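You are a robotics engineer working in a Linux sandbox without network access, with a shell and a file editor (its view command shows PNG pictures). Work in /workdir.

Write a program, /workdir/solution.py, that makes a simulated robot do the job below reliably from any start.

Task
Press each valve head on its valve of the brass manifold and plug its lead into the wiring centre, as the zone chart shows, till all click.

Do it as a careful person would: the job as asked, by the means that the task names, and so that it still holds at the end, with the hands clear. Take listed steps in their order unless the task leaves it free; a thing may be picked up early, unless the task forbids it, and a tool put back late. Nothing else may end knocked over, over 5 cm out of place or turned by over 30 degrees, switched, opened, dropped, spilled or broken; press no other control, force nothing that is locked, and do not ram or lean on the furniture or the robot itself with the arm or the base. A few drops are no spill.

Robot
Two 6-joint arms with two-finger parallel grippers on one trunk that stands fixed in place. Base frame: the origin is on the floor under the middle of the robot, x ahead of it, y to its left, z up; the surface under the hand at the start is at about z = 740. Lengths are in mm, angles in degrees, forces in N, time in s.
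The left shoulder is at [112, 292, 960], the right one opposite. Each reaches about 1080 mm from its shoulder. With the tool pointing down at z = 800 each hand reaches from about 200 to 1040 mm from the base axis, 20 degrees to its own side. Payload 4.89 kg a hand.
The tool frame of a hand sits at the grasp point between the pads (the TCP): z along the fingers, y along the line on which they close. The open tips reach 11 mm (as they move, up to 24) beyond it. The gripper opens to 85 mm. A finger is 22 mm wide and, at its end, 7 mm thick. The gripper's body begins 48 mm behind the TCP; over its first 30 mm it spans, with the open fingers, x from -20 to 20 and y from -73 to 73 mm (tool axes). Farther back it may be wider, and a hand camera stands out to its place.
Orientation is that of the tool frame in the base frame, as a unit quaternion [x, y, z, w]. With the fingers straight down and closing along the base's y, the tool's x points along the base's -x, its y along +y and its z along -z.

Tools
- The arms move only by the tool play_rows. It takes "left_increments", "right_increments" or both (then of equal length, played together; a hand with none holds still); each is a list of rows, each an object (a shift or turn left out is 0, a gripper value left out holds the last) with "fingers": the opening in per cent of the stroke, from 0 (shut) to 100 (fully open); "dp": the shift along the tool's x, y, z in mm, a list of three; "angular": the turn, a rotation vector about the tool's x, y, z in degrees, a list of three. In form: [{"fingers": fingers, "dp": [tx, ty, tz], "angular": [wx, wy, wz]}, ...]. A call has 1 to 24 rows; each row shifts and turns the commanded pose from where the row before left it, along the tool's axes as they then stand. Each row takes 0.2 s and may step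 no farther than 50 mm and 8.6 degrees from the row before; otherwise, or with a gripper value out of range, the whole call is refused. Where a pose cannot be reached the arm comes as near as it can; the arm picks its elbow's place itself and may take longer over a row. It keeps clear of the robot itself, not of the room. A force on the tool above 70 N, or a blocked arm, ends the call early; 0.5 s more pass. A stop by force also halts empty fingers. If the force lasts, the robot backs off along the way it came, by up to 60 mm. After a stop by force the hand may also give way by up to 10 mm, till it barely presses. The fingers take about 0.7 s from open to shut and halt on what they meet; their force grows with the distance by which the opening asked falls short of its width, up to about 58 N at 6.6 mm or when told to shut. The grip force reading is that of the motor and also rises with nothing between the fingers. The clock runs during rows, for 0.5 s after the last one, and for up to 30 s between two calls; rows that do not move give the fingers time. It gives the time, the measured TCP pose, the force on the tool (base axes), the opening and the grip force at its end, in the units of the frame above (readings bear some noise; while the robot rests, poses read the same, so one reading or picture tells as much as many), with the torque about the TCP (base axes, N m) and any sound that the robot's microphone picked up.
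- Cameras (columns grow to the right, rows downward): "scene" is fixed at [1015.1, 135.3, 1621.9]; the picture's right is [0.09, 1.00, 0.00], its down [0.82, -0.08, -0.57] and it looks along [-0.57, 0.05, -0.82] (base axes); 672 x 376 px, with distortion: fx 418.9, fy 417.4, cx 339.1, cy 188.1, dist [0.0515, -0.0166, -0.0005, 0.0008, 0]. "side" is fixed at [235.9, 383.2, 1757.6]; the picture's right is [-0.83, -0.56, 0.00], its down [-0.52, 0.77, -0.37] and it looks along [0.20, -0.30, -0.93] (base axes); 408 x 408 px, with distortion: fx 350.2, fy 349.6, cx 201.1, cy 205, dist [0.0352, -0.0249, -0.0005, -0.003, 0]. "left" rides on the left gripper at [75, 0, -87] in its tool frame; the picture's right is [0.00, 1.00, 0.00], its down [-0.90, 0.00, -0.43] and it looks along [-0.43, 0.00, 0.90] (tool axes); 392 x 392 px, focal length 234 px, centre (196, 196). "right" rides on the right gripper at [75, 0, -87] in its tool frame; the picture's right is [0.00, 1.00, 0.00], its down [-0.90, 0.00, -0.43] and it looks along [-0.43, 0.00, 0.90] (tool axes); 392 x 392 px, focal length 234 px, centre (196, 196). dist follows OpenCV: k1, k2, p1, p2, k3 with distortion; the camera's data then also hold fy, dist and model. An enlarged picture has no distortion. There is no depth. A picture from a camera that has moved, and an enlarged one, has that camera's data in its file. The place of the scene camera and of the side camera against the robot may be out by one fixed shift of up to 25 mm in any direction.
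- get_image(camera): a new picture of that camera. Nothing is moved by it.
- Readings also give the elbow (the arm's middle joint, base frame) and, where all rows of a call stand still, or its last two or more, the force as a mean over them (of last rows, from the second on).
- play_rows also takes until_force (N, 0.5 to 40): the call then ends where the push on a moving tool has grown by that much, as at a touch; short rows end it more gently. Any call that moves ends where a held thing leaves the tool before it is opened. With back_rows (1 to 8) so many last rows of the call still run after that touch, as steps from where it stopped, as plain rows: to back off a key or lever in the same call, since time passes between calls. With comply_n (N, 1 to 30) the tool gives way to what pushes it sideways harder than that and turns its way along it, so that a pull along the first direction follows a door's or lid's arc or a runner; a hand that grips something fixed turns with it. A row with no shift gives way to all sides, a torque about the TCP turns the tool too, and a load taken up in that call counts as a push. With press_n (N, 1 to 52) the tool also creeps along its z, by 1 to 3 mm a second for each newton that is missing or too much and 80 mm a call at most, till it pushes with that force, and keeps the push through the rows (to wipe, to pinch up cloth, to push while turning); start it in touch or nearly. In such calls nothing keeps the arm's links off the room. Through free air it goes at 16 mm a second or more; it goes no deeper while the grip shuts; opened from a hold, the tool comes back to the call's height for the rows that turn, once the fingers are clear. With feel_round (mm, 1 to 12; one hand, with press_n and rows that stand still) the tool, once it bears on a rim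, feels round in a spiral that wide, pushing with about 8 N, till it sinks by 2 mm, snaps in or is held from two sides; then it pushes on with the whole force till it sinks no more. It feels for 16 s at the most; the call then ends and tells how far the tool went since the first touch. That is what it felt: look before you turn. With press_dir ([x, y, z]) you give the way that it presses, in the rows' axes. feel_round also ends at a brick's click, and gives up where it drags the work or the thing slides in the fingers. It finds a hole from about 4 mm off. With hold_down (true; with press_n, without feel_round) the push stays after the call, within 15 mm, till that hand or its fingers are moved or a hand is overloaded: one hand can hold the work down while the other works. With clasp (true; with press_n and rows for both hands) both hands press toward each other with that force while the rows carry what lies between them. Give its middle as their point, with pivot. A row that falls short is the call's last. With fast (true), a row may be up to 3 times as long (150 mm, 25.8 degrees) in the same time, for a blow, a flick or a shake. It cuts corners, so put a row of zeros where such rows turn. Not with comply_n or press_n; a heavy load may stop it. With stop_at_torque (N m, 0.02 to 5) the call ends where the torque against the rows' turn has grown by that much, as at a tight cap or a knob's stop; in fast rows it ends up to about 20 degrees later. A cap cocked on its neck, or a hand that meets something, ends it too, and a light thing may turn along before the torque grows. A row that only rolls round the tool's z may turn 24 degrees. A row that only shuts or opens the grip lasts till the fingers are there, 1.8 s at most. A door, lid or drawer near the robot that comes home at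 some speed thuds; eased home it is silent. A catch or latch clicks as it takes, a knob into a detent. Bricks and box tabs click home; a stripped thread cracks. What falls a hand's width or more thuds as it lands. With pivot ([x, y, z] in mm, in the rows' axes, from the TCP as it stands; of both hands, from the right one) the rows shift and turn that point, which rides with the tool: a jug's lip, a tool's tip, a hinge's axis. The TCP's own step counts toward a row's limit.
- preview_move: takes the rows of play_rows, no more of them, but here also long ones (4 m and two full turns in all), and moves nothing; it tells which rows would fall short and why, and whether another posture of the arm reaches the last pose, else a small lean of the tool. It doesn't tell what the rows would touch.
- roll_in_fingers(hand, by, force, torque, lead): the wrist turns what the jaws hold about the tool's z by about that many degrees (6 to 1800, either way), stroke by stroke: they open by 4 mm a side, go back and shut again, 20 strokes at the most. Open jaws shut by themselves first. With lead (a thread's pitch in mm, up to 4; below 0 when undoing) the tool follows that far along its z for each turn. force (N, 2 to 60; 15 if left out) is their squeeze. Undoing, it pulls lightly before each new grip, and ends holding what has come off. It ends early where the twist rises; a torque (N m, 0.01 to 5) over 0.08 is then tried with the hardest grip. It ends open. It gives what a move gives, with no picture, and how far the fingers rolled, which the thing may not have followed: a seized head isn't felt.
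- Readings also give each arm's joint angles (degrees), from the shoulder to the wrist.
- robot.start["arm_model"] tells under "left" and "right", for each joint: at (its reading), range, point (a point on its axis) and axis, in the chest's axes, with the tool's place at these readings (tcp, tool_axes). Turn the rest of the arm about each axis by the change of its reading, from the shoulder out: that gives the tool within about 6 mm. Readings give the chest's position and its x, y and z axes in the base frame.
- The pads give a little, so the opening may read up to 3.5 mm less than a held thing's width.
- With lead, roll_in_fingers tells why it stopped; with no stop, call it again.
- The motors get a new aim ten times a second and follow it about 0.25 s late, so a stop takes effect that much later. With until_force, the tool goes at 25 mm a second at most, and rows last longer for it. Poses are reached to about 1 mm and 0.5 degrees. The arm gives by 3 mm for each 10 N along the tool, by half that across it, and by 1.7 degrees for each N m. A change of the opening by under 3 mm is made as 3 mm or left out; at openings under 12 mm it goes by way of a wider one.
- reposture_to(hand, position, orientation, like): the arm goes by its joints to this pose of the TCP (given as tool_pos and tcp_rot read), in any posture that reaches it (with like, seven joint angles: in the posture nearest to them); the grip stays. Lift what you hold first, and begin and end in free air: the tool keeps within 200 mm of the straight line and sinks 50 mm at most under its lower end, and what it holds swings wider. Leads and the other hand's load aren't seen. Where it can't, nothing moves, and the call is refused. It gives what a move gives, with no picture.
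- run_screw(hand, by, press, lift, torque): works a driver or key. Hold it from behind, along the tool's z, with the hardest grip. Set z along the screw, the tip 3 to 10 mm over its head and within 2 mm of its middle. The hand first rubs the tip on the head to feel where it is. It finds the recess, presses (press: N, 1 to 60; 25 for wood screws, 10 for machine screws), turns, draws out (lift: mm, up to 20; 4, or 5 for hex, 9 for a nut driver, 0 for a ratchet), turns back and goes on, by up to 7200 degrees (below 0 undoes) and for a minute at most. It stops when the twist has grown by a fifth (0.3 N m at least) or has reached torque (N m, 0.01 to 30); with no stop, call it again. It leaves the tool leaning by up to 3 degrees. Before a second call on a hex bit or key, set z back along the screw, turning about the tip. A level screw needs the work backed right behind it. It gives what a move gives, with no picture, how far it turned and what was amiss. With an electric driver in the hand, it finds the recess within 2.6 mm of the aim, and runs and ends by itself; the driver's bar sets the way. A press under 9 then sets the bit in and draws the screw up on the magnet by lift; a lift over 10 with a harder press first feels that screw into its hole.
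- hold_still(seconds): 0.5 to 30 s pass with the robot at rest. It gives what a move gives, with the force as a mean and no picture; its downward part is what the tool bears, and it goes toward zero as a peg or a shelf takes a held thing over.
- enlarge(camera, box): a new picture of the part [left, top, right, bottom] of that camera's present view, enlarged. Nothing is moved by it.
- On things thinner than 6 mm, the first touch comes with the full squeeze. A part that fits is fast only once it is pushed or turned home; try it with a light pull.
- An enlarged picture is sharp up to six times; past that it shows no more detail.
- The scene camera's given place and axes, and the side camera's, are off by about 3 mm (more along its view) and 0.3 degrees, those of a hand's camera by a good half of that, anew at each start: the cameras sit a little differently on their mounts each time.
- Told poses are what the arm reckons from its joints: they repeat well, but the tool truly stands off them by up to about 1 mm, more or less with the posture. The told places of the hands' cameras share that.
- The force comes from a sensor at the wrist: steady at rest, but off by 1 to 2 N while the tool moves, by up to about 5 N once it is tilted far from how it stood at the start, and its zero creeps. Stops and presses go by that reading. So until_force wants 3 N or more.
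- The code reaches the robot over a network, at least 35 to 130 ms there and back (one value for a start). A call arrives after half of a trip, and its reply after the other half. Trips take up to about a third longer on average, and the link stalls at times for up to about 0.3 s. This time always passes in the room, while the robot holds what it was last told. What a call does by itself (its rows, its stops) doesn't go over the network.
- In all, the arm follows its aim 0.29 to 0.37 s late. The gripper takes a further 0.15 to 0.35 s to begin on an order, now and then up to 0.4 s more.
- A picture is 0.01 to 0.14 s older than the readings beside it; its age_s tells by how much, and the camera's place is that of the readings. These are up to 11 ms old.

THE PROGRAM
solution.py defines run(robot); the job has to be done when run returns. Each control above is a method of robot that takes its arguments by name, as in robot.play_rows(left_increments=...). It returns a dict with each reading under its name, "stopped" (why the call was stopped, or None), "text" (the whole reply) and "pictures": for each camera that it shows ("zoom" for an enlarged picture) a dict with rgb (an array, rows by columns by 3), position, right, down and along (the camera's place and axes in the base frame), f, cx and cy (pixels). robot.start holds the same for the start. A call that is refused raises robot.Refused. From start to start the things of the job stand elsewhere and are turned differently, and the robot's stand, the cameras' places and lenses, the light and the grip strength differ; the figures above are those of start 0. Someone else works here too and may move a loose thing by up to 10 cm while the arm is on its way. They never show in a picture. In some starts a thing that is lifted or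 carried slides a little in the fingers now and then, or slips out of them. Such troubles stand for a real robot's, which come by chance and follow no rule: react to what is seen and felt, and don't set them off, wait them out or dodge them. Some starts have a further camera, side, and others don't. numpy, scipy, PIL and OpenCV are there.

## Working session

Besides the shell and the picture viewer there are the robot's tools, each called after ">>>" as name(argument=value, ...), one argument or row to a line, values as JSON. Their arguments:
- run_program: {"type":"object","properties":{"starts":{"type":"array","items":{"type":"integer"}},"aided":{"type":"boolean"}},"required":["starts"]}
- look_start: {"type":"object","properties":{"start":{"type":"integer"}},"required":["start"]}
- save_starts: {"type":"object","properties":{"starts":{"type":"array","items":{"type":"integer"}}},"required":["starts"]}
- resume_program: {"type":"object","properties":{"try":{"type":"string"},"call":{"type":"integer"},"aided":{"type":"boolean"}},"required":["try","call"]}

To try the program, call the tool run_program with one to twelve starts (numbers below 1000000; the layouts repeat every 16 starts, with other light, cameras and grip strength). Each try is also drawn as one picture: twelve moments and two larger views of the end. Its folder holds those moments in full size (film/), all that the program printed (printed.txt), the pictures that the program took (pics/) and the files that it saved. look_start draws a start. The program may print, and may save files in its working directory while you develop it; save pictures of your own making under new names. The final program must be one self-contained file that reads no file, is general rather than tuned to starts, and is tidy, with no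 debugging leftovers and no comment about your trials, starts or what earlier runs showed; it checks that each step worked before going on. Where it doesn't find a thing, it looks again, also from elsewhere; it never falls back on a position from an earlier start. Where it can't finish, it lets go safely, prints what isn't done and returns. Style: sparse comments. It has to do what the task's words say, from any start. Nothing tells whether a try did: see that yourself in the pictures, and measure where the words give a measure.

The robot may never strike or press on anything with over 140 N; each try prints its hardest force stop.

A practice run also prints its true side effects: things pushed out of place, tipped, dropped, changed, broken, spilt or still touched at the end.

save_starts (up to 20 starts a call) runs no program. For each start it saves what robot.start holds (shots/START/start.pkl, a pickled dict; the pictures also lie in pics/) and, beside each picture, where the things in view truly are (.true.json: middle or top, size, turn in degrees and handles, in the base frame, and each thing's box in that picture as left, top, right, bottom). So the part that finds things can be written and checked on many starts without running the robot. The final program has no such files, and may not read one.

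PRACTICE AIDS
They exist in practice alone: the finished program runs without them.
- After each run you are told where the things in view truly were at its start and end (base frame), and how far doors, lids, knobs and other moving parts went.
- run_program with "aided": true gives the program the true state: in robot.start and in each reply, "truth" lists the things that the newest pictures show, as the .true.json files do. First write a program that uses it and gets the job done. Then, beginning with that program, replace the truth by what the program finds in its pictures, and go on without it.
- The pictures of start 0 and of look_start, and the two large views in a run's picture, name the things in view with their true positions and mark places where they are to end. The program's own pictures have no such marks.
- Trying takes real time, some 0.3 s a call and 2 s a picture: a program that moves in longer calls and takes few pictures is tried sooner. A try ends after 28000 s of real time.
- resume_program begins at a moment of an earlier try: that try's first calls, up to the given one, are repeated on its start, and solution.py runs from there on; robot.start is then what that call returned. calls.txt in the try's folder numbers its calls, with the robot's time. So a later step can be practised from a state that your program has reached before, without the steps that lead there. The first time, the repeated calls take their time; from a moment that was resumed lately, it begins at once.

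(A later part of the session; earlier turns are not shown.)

```bash
cd /workdir && ls -la . src dev tmp runs && wc -l src/*.py
```

```text
.:
total 80
drwxr-xr-x  9 agent agent  4096 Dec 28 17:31 .
drwxr-xr-x 22 root  root   4096 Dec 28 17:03 ..
drwxr-xr-x  2 agent agent  4096 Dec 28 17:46 dev
drwxr-xr-x  2 agent agent  4096 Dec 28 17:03 pics
drwxr-xr-x 35 agent agent  4096 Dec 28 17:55 runs
drwxr-xr-x 18 agent agent  4096 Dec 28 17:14 shots
-rw-r--r--  1 agent agent 39767 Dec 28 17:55 solution.py
drwxr-xr-x  2 agent agent  4096 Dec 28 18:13 src
drwxr-xr-x  3 agent agent  4096 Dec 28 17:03 start0
drwxr-xr-x  2 agent agent  4096 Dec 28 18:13 tmp

dev:
total 60
drwxr-xr-x 2 agent agent 4096 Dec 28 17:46 .
drwxr-xr-x 9 agent agent 4096 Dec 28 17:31 ..
-rw-r--r-- 1 agent agent 2312 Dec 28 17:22 base.py
-rw-r--r-- 1 agent agent 1409 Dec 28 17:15 e1.py
-rw-r--r-- 1 agent agent 1329 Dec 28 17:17 e2.py
-rw-r--r-- 1 agent agent 2381 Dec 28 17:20 e3.py
-rw-r--r-- 1 agent agent 2530 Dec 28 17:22 e4.py
-rw-r--r-- 1 agent agent 2844 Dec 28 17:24 e5.py
-rw-r--r-- 1 agent agent 1537 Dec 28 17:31 e6.py
-rw-r--r-- 1 agent agent  910 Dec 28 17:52 e7.py
-rw-r--r-- 1 agent agent  854 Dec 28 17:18 geo.py
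-rw-r--r-- 1 agent agent 1000 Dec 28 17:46 hook.py
-rw-r--r-- 1 agent agent  815 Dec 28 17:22 kin.py
-rw-r--r-- 1 agent agent  689 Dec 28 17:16 mont.py
-rw-r--r-- 1 agent agent 2422 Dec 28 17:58 off.py

runs:
total 140
drwxr-xr-x 35 agent agent 4096 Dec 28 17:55 .
drwxr-xr-x  9 agent agent 4096 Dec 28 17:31 ..
drwxr-xr-x  4 agent agent 4096 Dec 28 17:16 002_start0
drwxr-xr-x  4 agent agent 4096 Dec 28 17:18 003_start0
drwxr-xr-x  4 agent agent 4096 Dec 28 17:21 004_start0
drwxr-xr-x  4 agent agent 4096 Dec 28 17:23 005_start0
drwxr-xr-x  4 agent agent 4096 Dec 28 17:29 006_start0
drwxr-xr-x  4 agent agent 4096 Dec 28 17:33 007_start16
drwxr-xr-x  4 agent agent 4096 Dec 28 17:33 007_start17
drwxr-xr-x  4 agent agent 4096 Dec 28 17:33 007_start18
drwxr-xr-x  4 agent agent 4096 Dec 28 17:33 007_start19
drwxr-xr-x  4 agent agent 4096 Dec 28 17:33 007_start20
drwxr-xr-x  4 agent agent 4096 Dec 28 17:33 007_start21
drwxr-xr-x  4 agent agent 4096 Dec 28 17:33 007_start22
drwxr-xr-x  4 agent agent 4096 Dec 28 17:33 007_start23
drwxr-xr-x  4 agent agent 4096 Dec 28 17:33 007_start24
drwxr-xr-x  4 agent agent 4096 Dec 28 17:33 007_start25
drwxr-xr-x  4 agent agent 4096 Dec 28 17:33 007_start26
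drwxr-xr-x  4 agent agent 4096 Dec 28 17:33 007_start27
drwxr-xr-x  4 agent agent 4096 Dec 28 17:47 008_start17
drwxr-xr-x  4 agent agent 4096 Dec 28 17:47 008_start20
drwxr-xr-x  4 agent agent 4096 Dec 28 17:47 008_start26
drwxr-xr-x  4 agent agent 4096 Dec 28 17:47 008_start27
drwxr-xr-x  4 agent agent 4096 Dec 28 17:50 009_start17
drwxr-xr-x  4 agent agent 4096 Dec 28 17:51 009_start20
drwxr-xr-x  4 agent agent 4096 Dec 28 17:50 009_start26
drwxr-xr-x  4 agent agent 4096 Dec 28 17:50 009_start27
drwxr-xr-x  4 agent agent 4096 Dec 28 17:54 010_start17
drwxr-xr-x  4 agent agent 4096 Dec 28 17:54 010_start19
drwxr-xr-x  4 agent agent 4096 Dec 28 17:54 010_start27
drwxr-xr-x  4 agent agent 4096 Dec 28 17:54 010_start28
drwxr-xr-x  4 agent agent 4096 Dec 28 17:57 011_start17
drwxr-xr-x  4 agent agent 4096 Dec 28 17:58 011_start19
drwxr-xr-x  4 agent agent 4096 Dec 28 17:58 011_start20
drwxr-xr-x  4 agent agent 4096 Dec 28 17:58 011_start26

src:
total 96
drwxr-xr-x 2 agent agent  4096 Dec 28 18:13 .
drwxr-xr-x 9 agent agent  4096 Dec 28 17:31 ..
-rw-r--r-- 1 agent agent 14465 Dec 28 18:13 a_core.py
-rw-r--r-- 1 agent agent 14511 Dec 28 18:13 b_vision.py
-rw-r--r-- 1 agent agent 14086 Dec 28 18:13 c_fixtures.py
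-rw-r--r-- 1 agent agent  8961 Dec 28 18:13 d_things.py
-rw-r--r-- 1 agent agent 11837 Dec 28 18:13 e_plan.py
-rw-r--r-- 1 agent agent 13331 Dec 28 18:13 f_job.py

tmp:
total 15076
drwxr-xr-x 2 agent agent    4096 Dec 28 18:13 .
drwxr-xr-x 9 agent agent    4096 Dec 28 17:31 ..
-rw-r--r-- 1 agent agent  868327 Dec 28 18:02 a.png
-rw-r--r-- 1 agent agent 3679424 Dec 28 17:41 all_scene.png
-rw-r--r-- 1 agent agent    1972 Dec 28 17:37 g.py
-rw-r--r-- 1 agent agent     792 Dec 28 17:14 m.py
-rw-r--r-- 1 agent agent    1364 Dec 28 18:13 p.py
-rw-r--r-- 1 agent agent     979 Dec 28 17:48 r.py
-rw-r--r-- 1 agent agent 2743541 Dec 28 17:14 scenes0.png
-rw-r--r-- 1 agent agent 2568596 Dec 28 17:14 scenes1.png
-rw-r--r-- 1 agent agent 2782533 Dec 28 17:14 scenes2.png
-rw-r--r-- 1 agent agent 2731413 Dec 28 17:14 scenes3.png
-rw-r--r-- 1 agent agent     943 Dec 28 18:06 t.py
-rw-r--r-- 1 agent agent     955 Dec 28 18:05 t2.py
-rw-r--r-- 1 agent agent     580 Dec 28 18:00 t3.py
-rw-r--r-- 1 agent agent    1403 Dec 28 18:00 t4.py
-rw-r--r-- 1 agent agent     655 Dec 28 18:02 t5.py
-rw-r--r-- 1 agent agent     811 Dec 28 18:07 t6.py
-rw-r--r-- 1 agent agent     630 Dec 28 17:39 v.py
  351 src/a_core.py
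  282 src/b_vision.py
  267 src/c_fixtures.py
  170 src/d_things.py
  191 src/e_plan.py
  276 src/f_job.py
 1537 total
```

```bash
cd /workdir && cat src/a_core.py src/b_vision.py
```

```text
"""Presses the valve heads onto the manifold and plugs their leads into the wiring centre, as the chart shows."""
import itertools
from collections import Counter, namedtuple

import cv2
import numpy as np
from scipy.optimize import least_squares
from scipy.spatial import cKDTree
from scipy.spatial.transform import Rotation

X, Y, Z = np.eye(3)
TABLE = 740.0
COLOURS = ('green', 'red', 'blue', 'yellow')

HEAD_RADIUS, HEAD_LENGTH, CAP_LENGTH, STUB_LEVEL = 21.3, 52.0, 15.0, -18.0
PLUG_WIDTH, PLUG_LENGTH, PIN_LENGTH = 16.0, 28.0, 10.0
VALVE_RADIUS, VALVE_PITCH, VALVE_TOP, VALVE_SEAT = 15.0, 62.0, TABLE + 97, TABLE + 90
SOCKET_PITCH, SOCKET_HEIGHT, BOX_TOP, BOARD_TOP = 50.0, TABLE + 44.4, TABLE + 80, TABLE + 18

STROKE = 85.0
CAMERA_PLACE = np.array([75.0, 0.0, -87.0])
CAMERA_AXES = np.array([[0.0, -0.9026, -0.4305], [1.0, 0.0, 0.0], [0.0, -0.4305, 0.9026]])
TRAVEL_HEIGHT = TABLE + 195
HOVER, RELEASE = 60.0, 16.0
VIEWPOINTS = (0, 0, 0), (40, 45, 30), (-30, -45, 10), (70, 0, 70)


class Setback(Exception):
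    """A step did not work and has to be planned afresh."""


# ---------------------------------------------------------------- geometry

def unit(v):
    v = np.asarray(v, float)
    return v / np.linalg.norm(v, axis=-1, keepdims=True)


def cross(a, b):
    return np.array([a[1] * b[2] - a[2] * b[1], a[2] * b[0] - a[0] * b[2], a[0] * b[1] - a[1] * b[0]])


def frame(z, x):
    z = unit(z)
    x = unit(x - z * (x @ z))
    return np.column_stack([x, cross(z, x), z])


def turn(axis, degrees):
    return Rotation.from_rotvec(unit(axis) * degrees, degrees=True).as_matrix()


def heading(degrees):
    return np.array([np.cos(np.radians(degrees)), np.sin(np.radians(degrees)), 0.0])


def bearing(v):
    return np.degrees(np.arctan2(v[1], v[0]))


def wrap(degrees):
    return (degrees + 180.0) % 360.0 - 180.0


def angle_about(axis, a, b):
    return np.degrees(np.arctan2(axis @ cross(a, b), a @ b))


def angle_between(R0, R1):
    return np.degrees(np.arccos(np.clip((np.trace(R0.T @ R1) - 1) / 2, -1, 1)))


def ramp(value, low, high):
    return np.clip((value - low) / (high - low), 0, 1)


def at_height(p, z):
    return np.array([p[0], p[1], z])


def tool_axes(yaw=0.0, lean=0.0):
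    """Fingers down and leaning toward the heading yaw, with the camera behind them."""
    return turn(Z, yaw) @ turn(Y, -lean) @ np.diag([-1.0, 1.0, -1.0])


def looking_at(target, back, up, aside=0.0, yaw=0.0, lean=0.0):
    """The tool pose that puts the hand camera back from a target and above it."""
    R = tool_axes(yaw, lean)
    return target + turn(Z, yaw) @ [-back, aside, up] - R @ CAMERA_PLACE, R


def within(pose, thing_pose):
    """A thing's pose in the frame of a tool."""
    return pose[1].T @ (thing_pose[0] - pose[0]), pose[1].T @ thing_pose[1]


def holding(hold, thing_pose):
    """The tool pose that brings a thing, held so, to a pose."""
    R = thing_pose[1] @ hold[1].T
    return thing_pose[0] - R @ hold[0], R


def box_corners(low, high):
    return np.array(list(itertools.product(*zip(low, high))), float)


def obstacle(points, along=X, rounding=0.0):
    """An upright block about some points: its middle, axes, half sizes, corner radius and top."""
    axes = turn(Z, bearing(along))[:2, :2]
    flat = points[:, :2] @ axes
    low, high = flat.min(axis=0), flat.max(axis=0)
    return axes @ (low + high) / 2, axes, (high - low) / 2, rounding * (high - low).min() / 2, points[:, 2].max()


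def clearance(points, radii, obstacles):
    """For each set of spheres, the least gap to the obstacles."""
    least = np.full(len(points), np.inf)
    for middle, axes, half, rounding, top in obstacles:
        x, y = np.moveaxis(np.abs((points[..., :2] - middle) @ axes) - (half - rounding), -1, 0)
        flat = np.hypot(np.maximum(x, 0), np.maximum(y, 0)) + np.minimum(np.maximum(x, y), 0) - rounding
        over = points[..., 2] - top
        gaps = np.hypot(np.maximum(flat, 0), np.maximum(over, 0)) + np.minimum(np.maximum(flat, over), 0)
        least = np.minimum(least, (gaps - radii).min(axis=1))
    return least


# ---------------------------------------------------------------- arms

class Chain:
    """Closed-form inverse kinematics of an arm, in the posture that it starts in."""

    def __init__(self, model, chest, axes):
        used = [i for i, axis in enumerate(model['axis']) if np.any(axis)]
        points = chest + np.array(model['point'])[used] @ axes
        spins = np.array(model['axis'])[used] @ axes
        tcp, R = chest + model['tcp'] @ axes, (model['tool_axes'] @ axes).T
        side, offsets = spins[1], (points - points[0]) @ spins[1]
        flat = points - np.outer(offsets, side)
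        self.base = flat[1]
        self.upper, self.fore = np.linalg.norm(flat[2] - flat[1]), np.linalg.norm(flat[3] - flat[2])
        self.fore_offset, self.wrist_offset = offsets[3], (tcp - points[0]) @ side
        self.hand = (tcp - points[4]) @ R[:, 2]
        self.wrist = np.linalg.norm(tcp - self.hand * R[:, 2] - points[4])
        self.limits = np.array(model['range'])[used]
        angles, spin_axes, _ = self._solve(tcp, R)
        self.signs = np.sign(np.sum(spins * spin_axes, axis=1))
        self.zero = np.array(model['at'])[used] - self.signs * angles

    def _solve(self, p, R):
        z = R[:, 2]
        centre = p - self.hand * z
        reach = np.hypot(*(centre - self.base)[:2])
        if reach < abs(self.wrist_offset) + 40:
            return None
        swing = bearing(centre - self.base) - np.degrees(np.arcsin(self.wrist_offset / reach))
        ahead, side = heading(swing), heading(swing + 90)
        link = unit(cross(z, side))
        knuckle = centre - self.wrist * link
        out, up = (knuckle - self.base) @ ahead, knuckle[2] - self.base[2]
        span = np.hypot(out, up)
        cosine = (span ** 2 + self.upper ** 2 - self.fore ** 2) / (2 * span * self.upper)
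        if abs(cosine) >= 1:
            return None
        rise = np.arctan2(up, out) + np.arccos(cosine)
        upper = ahead * np.cos(rise) + Z * np.sin(rise)
        fore = unit(ahead * out + Z * up - self.upper * upper)
        angles = np.array([swing, angle_about(side, Z, upper), angle_about(side, upper, fore),
                           angle_about(side, fore, link), angle_about(link, side, z), angle_about(z, link, R[:, 0])])
        elbow = self.base + self.upper * upper + self.fore_offset * side
        return angles, np.array([Z, side, side, side, link, z]), (elbow, elbow + self.fore * fore, knuckle, centre)

    def joints(self, p, R):
        """Joint angles and the places of elbow and wrist joints, or None out of reach."""
        solved = self._solve(p, R)
        if solved is None:
            return None
        middle = self.limits.mean(axis=1)
        return middle + wrap(self.zero + self.signs * solved[0] - middle), solved[2]

    def slack(self, q):
        """Degrees left to the nearest joint stop, straight elbow or straight wrist."""
        return min((q - self.limits[:, 0]).min(), (self.limits[:, 1] - q).min(), q[2] - 18, 70 - abs(q[4] - 90))

    def route(self, start, goal, step=45.0, swing=7.5):
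        """Poses along a straight line, with the wrist rolling the way that its stops allow."""
        (p0, R0), (p1, R1) = start, goal
        ends = [self.joints(*start), self.joints(*goal)]
        if ends[0] is None or ends[1] is None:
            return None
        roll0, roll1 = ends[0][0][5], ends[1][0][5]
        count = max(1, int(np.ceil(max(np.linalg.norm(p1 - p0) / step, angle_between(R0, R1) / swing))))
        while True:
            poses = [start]
            for share in np.arange(1, count) / count:
                p = p0 + share * (p1 - p0)
                R = frame(R0[:, 2] + share * (R1[:, 2] - R0[:, 2]), poses[-1][1][:, 0])
                solved = self.joints(p, R)
                if solved is None:
                    return None
                poses.append((p, R @ turn(Z, self.signs[5] * (roll0 + share * (roll1 - roll0) - solved[0][5]))))
            poses.append(goal)
            widest = max(angle_between(a[1], b[1]) for a, b in zip(poses, poses[1:]))
            if widest <= swing + 0.5:
                return poses[1:]
            if count > 150:
                return None
            count = int(count * min(widest / swing, 3)) + 1


class Arm:
    def __init__(self, link, side):
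        self.link, self.side = link, side
        self.rest = np.array([370.0, 660.0 if side == 'left' else -660.0, TABLE + 340])
        start = link.robot.start
        self.chain = Chain(start['arm_model'][side], np.array(start['chest position']), np.array(start['chest axes']))
        self.aim = self.pose
        self.camera_fix = np.zeros(6)
        self.white = np.ones(3)

    def read(self, name):
        return np.array(self.link.state[f'{self.side}_{name}'], float)

    @property
    def pose(self):
        return self.read('tool_pos'), Rotation.from_quat(self.read('tcp_rot')).as_matrix()

    @property
    def width(self):
        return float(self.read('gripper_width'))

    @property
    def force(self):
        return self.read('contact_force')

    def play(self, rows, **options):
        return self.link.play(**{self.side + '_increments': rows}, **options)

    def follow(self, poses, opening=None, loaded=False, **options):
        """Runs through the poses; returns why the arm was stopped, or None."""
        for first in range(0, len(poses), 24):
            rows = []
            for p, R in poses[first:first + 24]:
                p0, R0 = self.aim
                rows.append({'dp': (R0.T @ (p - p0)).tolist(),
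                             'angular': Rotation.from_matrix(R0.T @ R).as_rotvec(degrees=True).tolist()})
                self.aim = p, R
            if opening is not None:
                rows[0]['fingers'] = 100 * min(opening / STROKE, 1.0)
            stopped = self.play(rows, **options)['stopped']
            if stopped:
                self.aim = self.pose
                return stopped
        if not loaded:
            # Rows add to the robot's own aim, which is not reported, so the copy here is drawn toward the reading.
            (p0, R0), (p1, R1) = self.aim, self.pose
            share = 0.35 if np.linalg.norm(p1 - p0) < 2 and angle_between(R0, R1) < 1 else 1.0
            drift = Rotation.from_matrix(R0.T @ R1).as_rotvec()
            self.aim = p0 + share * (p1 - p0), R0 @ Rotation.from_rotvec(share * drift).as_matrix()
        return None

    def move(self, *goals, step=45.0, swing=7.5, **options):
        poses = [self.aim]
        for goal in goals:
            leg = self.chain.route(poses[-1], goal, step, swing)
            if leg is None:
                raise Setback('a pose is out of reach')
            poses += leg
        return self.follow(poses[1:], **options)

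    def shift(self, offset, **options):
        return self.move((self.aim[0] + offset, self.aim[1]), **options)

    def reach(self, *goals, **options):
        """A move through free air that has to arrive."""
        for _ in range(3):
            if self.move(*goals, **options):
                raise Setback('the arm was stopped on its way')
            p, R = self.pose
            miss = np.linalg.norm(p - goals[-1][0])
            if miss < 2 and angle_between(R, goals[-1][1]) < 1.2:
                return
            if miss > 25:
                break
            goals = goals[-1:]
        raise Setback('the arm fell short')

    def travel(self, p, R, **options):
        """Goes to a pose by way of a height that clears all that is on the bench."""
        p0, R0 = self.aim
        goals = [(at_height(p0, TRAVEL_HEIGHT), R0)] if p0[2] < TRAVEL_HEIGHT - 1 else []
        above = at_height(p, max(p[2], TRAVEL_HEIGHT)), R
        direct = self.chain.route(goals[0] if goals else self.aim, above)
        if direct is None or min(self.chain.slack(self.chain.joints(*pose)[0]) for pose in direct) < 2:
            goals.append((np.array([430, (p0[1] + p[1]) / 2, TRAVEL_HEIGHT + 70]), tool_axes()))
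        self.reach(*goals, *([above] if p[2] < TRAVEL_HEIGHT - 1 else []), (p, R), **options)

    @property
    def parked(self):
        return bool(np.linalg.norm(self.pose[0] - self.rest) < 20)

    def park(self):
        if not self.parked:
            self.travel(self.rest, tool_axes())

    def grip(self, opening):
        self.play([{'fingers': 100 * min(opening / STROKE, 1.0)}])

    def look(self, target=None, span=None):
        """A picture from the hand camera: the whole view, or span mm of it about the target."""
        robot = self.link.robot
        if span is None:
            return View(robot.get_image(camera=self.side)['pictures'][self.side], self)
        p, R = self.pose
        x, y, depth = (R @ CAMERA_AXES).T @ (target - p - R @ CAMERA_PLACE)
        half = float(np.clip(117 * span / depth, 33, 196))
        u, v = np.clip(196 + 234 * np.array([x, y]) / depth, half, 392 - half)
        box = [int(round(edge)) for edge in (u - half, v - half, u + half, v + half)]
        return View(robot.enlarge(camera=self.side, box=box)['pictures']['zoom'], self)

    def peer(self, target, *viewpoint, span=None, **options):
        self.travel(*looking_at(target, *viewpoint, **options), opening=STROKE)
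        self.play([{}])
        return self.look(target, span)


class Link:
    """The robot with its arms, its latest readings and the sounds heard so far."""

    def __init__(self, robot):
        self.robot, self.state, self.sounds = robot, robot.start, []
        self.left, self.right = self.arms = Arm(self, 'left'), Arm(self, 'right')

    def use(self, arm):
        """One arm works at a time, with the other one parked."""
        (self.right if arm is self.left else self.left).park()
        return arm

    def scan(self, spots, *viewpoint, **options):
        """Looks at each spot with the arm on its side, beginning with the arm that is out."""
        sweep = sorted(spots, key=lambda spot: spot[1], reverse=self.right.parked)
        return [self.use(self.left if spot[1] > 0 else self.right).peer(spot, *viewpoint, **options) for spot in sweep]

    def clicked(self, since):
        return any('snap' in sound or 'click' in sound for sound in self.sounds[since:])

    def play(self, **arguments):
        self.state = self.robot.play_rows(**arguments)
        if self.state.get('heard'):
            self.sounds.append(str(self.state['heard']))
        return self.state

# ---------------------------------------------------------------- pictures

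def finger_reach(opening):
    return 24.5 - 13.0 * (min(opening, STROKE) / STROKE) ** 2.8


def gripper_parts(opening):
    """Corners of the convex parts of the gripper that its own camera sees, in the tool frame."""
    tip, half = finger_reach(opening), opening / 2
    parts = [box_corners((-20, -45, -85), (20, 45, -47))]
    for side in (-1, 1):
        parts.append(box_corners((-12, side * (half - 0.5), tip - 42), (12, side * (half + 14), tip + 1)))
        parts.append(np.vstack([box_corners((-20, side * half, tip - 60), (20, side * (half + 35), tip - 36)),
                                box_corners((-20, side * 5, -85), (20, side * 75, -70))]))
    return parts


class View:
    """A hand camera's picture, with how well each pixel suits each colour."""

    def __init__(self, picture, arm):
        self.picture, self.arm = picture, arm
        self.rgb = np.asarray(picture['rgb'], np.float32) / 255
        self.f, self.centre = picture['f'], np.array([picture['cx'], picture['cy']]) - 0.5
        self.tool, self.opening = arm.pose, arm.width
        self.adjust(arm.camera_fix)
        self.clear = 1 - self.outline([self.tool[0] + part @ self.tool[1].T for part in gripper_parts(self.opening)])
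        self._shades = None

    def adjust(self, fix):
        axes = np.column_stack([self.picture[name] for name in ('right', 'down', 'along')])
        self.place = self.picture['position'] + axes @ fix[:3]
        self.axes = axes @ Rotation.from_rotvec(fix[3:], degrees=True).as_matrix()

    def project(self, points):
        local = (points - self.place) @ self.axes
        return self.centre + self.f * local[..., :2] / np.maximum(local[..., 2:], 5)

    def rays(self, pixels):
        flat = (np.asarray(pixels, float) - self.centre) / self.f
        return np.concatenate([flat, np.ones_like(flat[..., :1])], axis=-1) @ self.axes.T

    def on_level(self, pixels, z):
        rays = self.rays(pixels)
        return self.place + rays * (z - self.place[2]) / np.minimum(rays[..., 2:], -1e-3)

    def sample(self, image, points, outside=0.0):
        pixels = self.project(points).astype(np.float32)
        return cv2.remap(image, pixels, None, cv2.INTER_LINEAR, borderValue=(outside,) * 3)

    def outline(self, parts):
        """The pixels that convex parts, each given by its corners, cover."""
        mask = np.zeros(self.rgb.shape[:2], np.uint8)
        for corners in parts:
            pixels = np.clip(self.project(corners), -2000, 2000)
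            cv2.fillConvexPoly(mask, cv2.convexHull(np.round(pixels * 8).astype(np.int32)), 1, shift=3)
        return mask.astype(np.float32)

    @property
    def shades(self):
        if self._shades is None:
            clipped = ramp(self.rgb.min(axis=2, keepdims=True), 0.8, 0.95)
            gain = (1 - clipped) / self.arm.white.astype(np.float32) + clipped
            rgb = cv2.GaussianBlur(self.rgb * gain, (0, 0), 0.6)
            hue, saturation, value = cv2.split(cv2.cvtColor(rgb, cv2.COLOR_RGB2HSV))
            lit = ramp(value, 0.07, 0.14)

            def tint(middle, width, least):
                return ramp(abs(wrap(hue - middle)), width * 1.4, width) * ramp(saturation, least, least + 0.12) * lit

            # Gloss makes yellow nearly as pale as the wood, but leaves it much stronger in green over blue.
            amber = rgb[..., 1] - rgb[..., 2]
            wood = max(np.median(np.append(amber[(abs(hue - 35) < 5) & (saturation > 0.15)], 0)), 0.07)
            glossy = tint(56, 14, 0.2) * ramp(amber / wood, 2.0, 2.6)
            self._shades = {'green': tint(135, 35, 0.22), 'red': tint(352, 18, 0.32), 'blue': tint(222, 22, 0.27),
                            'yellow': np.maximum(tint(50, 11, 0.48), glossy), 'wood': tint(35, 12, 0.1), 'value': value,
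                            'white': ramp(saturation, 0.24, 0.14) * ramp(value, 0.16, 0.28)}
        return self._shades


def level_grid(middle, half_x, half_y, step, z):
    xs, ys = np.meshgrid(np.arange(-half_x, half_x, step), np.arange(-half_y, half_y, step), indexing='ij')
    return np.stack([middle[0] + xs, middle[1] + ys, np.full(xs.shape, z)], axis=-1)


def white_point(views):
    """The colour cast of a camera, from the white and grey things that it shows."""
    pixels = np.vstack([cv2.blur(view.rgb, (3, 3))[view.clear > 0] for view in views])
    pixels = pixels[(pixels.max(axis=1) < 0.97) & (pixels.min(axis=1) > 0.4)]
    tints = pixels / pixels.mean(axis=1, keepdims=True)
    white = np.ones(3)
    for width in (0.15, 0.09, 0.06):
        near = np.abs(tints - white).max(axis=1) < width
        if near.sum() > 200:
            white = np.median(tints[near], axis=0)
    return white


def calibrate(views, middle):
    """The shift and turn of a hand camera on its mount that makes the bench's grain agree between its views."""
    grid = level_grid(middle, 150, 170, 1.0, TABLE)
    maps, valid = [], []
    for view in views:
        grey = view.sample(view.rgb.mean(axis=2), grid)
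        detail = cv2.GaussianBlur(grey, (0, 0), 1.2) - cv2.GaussianBlur(grey, (0, 0), 5)
        spread = np.sqrt(cv2.GaussianBlur(detail ** 2, (0, 0), 10)) + 0.003
        maps.append(np.clip(128 + 40 * detail / spread, 0, 255).astype(np.uint8))
        bare = view.clear * (sum(view.shades[colour] for colour in COLOURS) < 0.3)
        valid.append(cv2.erode((view.sample(bare, grid) > 0.99).astype(np.uint8), np.ones((25, 25), np.uint8)))
    pairs = []
    for i, j in itertools.combinations(range(len(views)), 2):
        corners = cv2.goodFeaturesToTrack(maps[i], 120, 0.05, 10, mask=valid[i] & valid[j], blockSize=9)
        if corners is None:
            continue
        moved, found, error = cv2.calcOpticalFlowPyrLK(maps[i], maps[j], corners, None, winSize=(23, 23), maxLevel=1)
        good = (found[:, 0] > 0) & (error[:, 0] < 20) & (np.linalg.norm(moved - corners, axis=2)[:, 0] < 10)
        spots = [grid[0, 0] + np.column_stack([c[good, 0, ::-1], np.zeros(good.sum())]) for c in (corners, moved)]
        pairs.append((views[i], views[i].project(spots[0]), views[j], views[j].project(spots[1])))
    if sum(len(pair[1]) for pair in pairs) < 25:
        return np.zeros(6)

    def misfit(fix):
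        for view in views:
            view.adjust(fix)
        gaps = [(a.on_level(pa, TABLE) - b.on_level(pb, TABLE))[:, :2].ravel() for a, pa, b, pb in pairs]
        gaps = np.concatenate(gaps)
        return np.concatenate([np.arcsinh(gaps / 0.3) * 0.5, fix / np.array([2, 2, 3, 0.12, 0.12, 0.12])])

    fix = least_squares(misfit, np.zeros(6), loss='soft_l1').x
    misfit(fix)
    return fix


# ---------------------------------------------------------------- shapes

def patches(label, points, normals, area, weight=1.0):
    points = np.reshape(points, (-1, 3))
    return [(label, points, np.broadcast_to(normals, points.shape), np.full(len(points), area * weight))]


def spread(low, high, step):
    count = max(1, int(round(abs(high - low) / step)))
    return low + (np.arange(count) + 0.5) * (high - low) / count, abs(high - low) / count


def lathe(label, start, end, step, weight=1.0):
    """Patches of the surface swept by the line from start to end, each a (radius, z), about the z axis."""
    (r0, z0), (r1, z1) = start, end
    length = np.hypot(r1 - r0, z1 - z0)
    found = []
    for share in spread(0, 1, step / length)[0]:
        radius = r0 + share * (r1 - r0)
        angles, arc = spread(0, 2 * np.pi, min(step / radius, 1.0))
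        out = np.column_stack([np.cos(angles), np.sin(angles), 0 * angles])
        found += patches(label, out * radius + Z * (z0 + share * (z1 - z0)), (out * (z1 - z0) + Z * (r0 - r1)) / length,
                         arc * radius * spread(0, length, step)[1], weight)
    return found


def block(label, low, high, step, weight=1.0):
    found = []
    for axis, side in itertools.product(range(3), (-1, 1)):
        spans = [spread(a, b, step) for a, b in zip(low, high)]
        spans[axis] = np.array([high[axis] if side > 0 else low[axis]]), 1.0
        points = np.array(list(itertools.product(*(span[0] for span in spans))))
        found += patches(label, points, side * np.eye(3)[axis], np.prod([span[1] for span in spans]), weight)
    return found


def band(label, half_x, half_y, width, z, step, weight=1.0, middle=0.0):
    """A flat frame about a rectangle."""
    points = level_grid((middle + step / 2, step / 2), half_x + width, half_y + width, step, z).reshape(-1, 3)
    outside = (abs(points[:, 0] - middle) > half_x) | (abs(points[:, 1]) > half_y)
    return patches(label, points[outside], Z, step ** 2, weight)


def moved(parts, offset):
    return [(label, points + offset, normals, areas) for label, points, normals, areas in parts]


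class Shape:
    """A convex thing as patches of surface; a label says what colour a patch has, 'own' being the thing's."""

    def __init__(self, step, *parts):
        self.step, self.groups = step, {}
        found = sum(parts, [])
        for label in dict.fromkeys(part[0] for part in found):
            self.groups[label] = [np.concatenate([part[k] for part in found if part[0] == label]).astype(np.float32)
                                  for k in (1, 2, 3)]


def head_shape(step):
    low, high, radius = -HEAD_LENGTH / 2, HEAD_LENGTH / 2, HEAD_RADIUS
    seam = high - CAP_LENGTH
    return Shape(step, lathe('white', (0, low), (radius, low), step, 0.3),
                 lathe('white', (radius, low), (radius, seam), step, 0.5),
                 lathe('own', (radius, seam), (radius, high - 6), step),
                 lathe('own', (radius, high - 6), (radius - 4, high), step),
                 lathe('own', (radius - 4, high), (0, high), step))


def plug_shape(step):
    half, end = PLUG_WIDTH / 2 - 0.3, PLUG_LENGTH / 2 - 0.3
    return Shape(step, block('own', (-half, -half, -end), (half, half, end), step),
                 lathe('own', (2.2, -end - 23), (2.2, -end - 11), step, 0.7),
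                 lathe('white', (3, -end - 10), (4.5, -end - 3), step, 0.5),
                 lathe('white', (2.5, end + 3), (2.5, end + PIN_LENGTH), step, 0.3))


SHAPES = {'head': (head_shape(6.0), head_shape(2.5)), 'plug': (plug_shape(4.0), plug_shape(1.6))}


class Evidence:
    """Rates poses of a shape by the area, in mm2, over which some views agree with it rather than disagree."""

    def __init__(self, views, shape, colour=None, near=None, claimed=()):
        """claimed lists (colour, corners) of other things: that colour counts for nothing where they are."""
        self.shape, self.views, self.near, self.maps, self.known = shape, views, near, [], []
        for view in views:
            shades = view.shades
            known = view.clear
            if colour:
                others = np.minimum(1, sum(shades[c] for c in COLOURS if c != colour))
                fringe = cv2.dilate(others, np.ones((2 * round(view.f / 234) + 1,) * 2))
                known = known * np.maximum(1 - fringe, shades[colour])
            distance = np.linalg.norm(view.place - near) if near is not None else view.place[2] - TABLE
            maps = {}
            for label in shape.groups:
                name = label.removeprefix('not ').replace('own', str(colour))
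                agrees = 1 - 2 * shades[name] if label.startswith('not ') else 2 * shades[name] - 1
                agrees = np.minimum(agrees, 1 - view.outline([corners for c, corners in claimed if c == name]))
                maps[label] = cv2.GaussianBlur((agrees * known).astype(np.float32), (0, 0),
                                               max(0.4 * shape.step * view.f / distance, 0.5))
            self.maps.append(maps)
            self.known.append(dict.fromkeys(maps, known.astype(np.float32)))

    def tally(self, places, turns, images, labels=None):
        """For a batch of poses, the sum of the images over the shape's visible area, and that area."""
        score, most = np.zeros(len(places)), np.zeros(len(places))
        for view, maps in zip(self.views, images):
            eyes = np.einsum('nij,ni->nj', turns, view.place - places).astype(np.float32)
            to_camera = (turns.transpose(0, 2, 1) @ view.axes).astype(np.float32)
            origins = ((places - view.place) @ view.axes).astype(np.float32)
            for label in labels or maps:
                points, normals, areas = self.shape.groups[label]
                local = points @ to_camera + origins[:, None]
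                depth = np.maximum(local[..., 2:], 5)
                pixels = (view.centre + view.f * local[..., :2] / depth).astype(np.float32)
                scale = depth.mean(axis=1) if self.near is None else (self.near - view.place) @ view.axes[:, 2]
                seen = np.maximum(eyes @ normals.T - np.sum(points * normals, axis=1), 0) * areas
                seen *= scale ** 2 / depth[..., 0] ** 3
                score += np.sum(seen * cv2.remap(maps[label], pixels, None, cv2.INTER_LINEAR), axis=1)
                most += seen.sum(axis=1)
        return score / len(self.views), most / len(self.views)

    def rate(self, places, turns):
        return np.concatenate([self.tally(places[k:k + 1500], turns[k:k + 1500], self.maps)[0]
                               for k in range(0, len(places), 1500)])

    def match(self, p, R, labels=None):
        """From -1 to 1, how well the part of the shape that is in sight agrees."""
        score, most = self.tally(p[None], R[None], self.maps, labels)
        in_sight = self.tally(p[None], R[None], self.known, labels)[0]
        return float(score[0] / max(in_sight[0], 0.5 * most[0] / len(self.views), 1e-6))

    def climb(self, p, R, shifts, spins, stride, finest):
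        """Improves a pose along the given directions and about the given axes; strides are in mm."""
        moves = np.array([[*s, 0, 0, 0] for s in shifts] + [[0, 0, 0, *s] for s in spins], float)
        mixes = [m for m in itertools.product((0, 1, -1), repeat=len(moves)) if np.count_nonzero(m) <= 2]
        moves = np.array(mixes) @ moves
        for _ in range(80):
            places = p + stride * moves[:, :3]
            turns = Rotation.from_rotvec(stride * moves[:, 3:]).as_matrix() @ R
            scores = self.rate(places, turns)
            best = int(np.argmax(scores))
            p, R = places[best], turns[best]
            if best == 0:
                stride /= 2
                if stride < finest:
                    break
        return p, R, scores[best]
```

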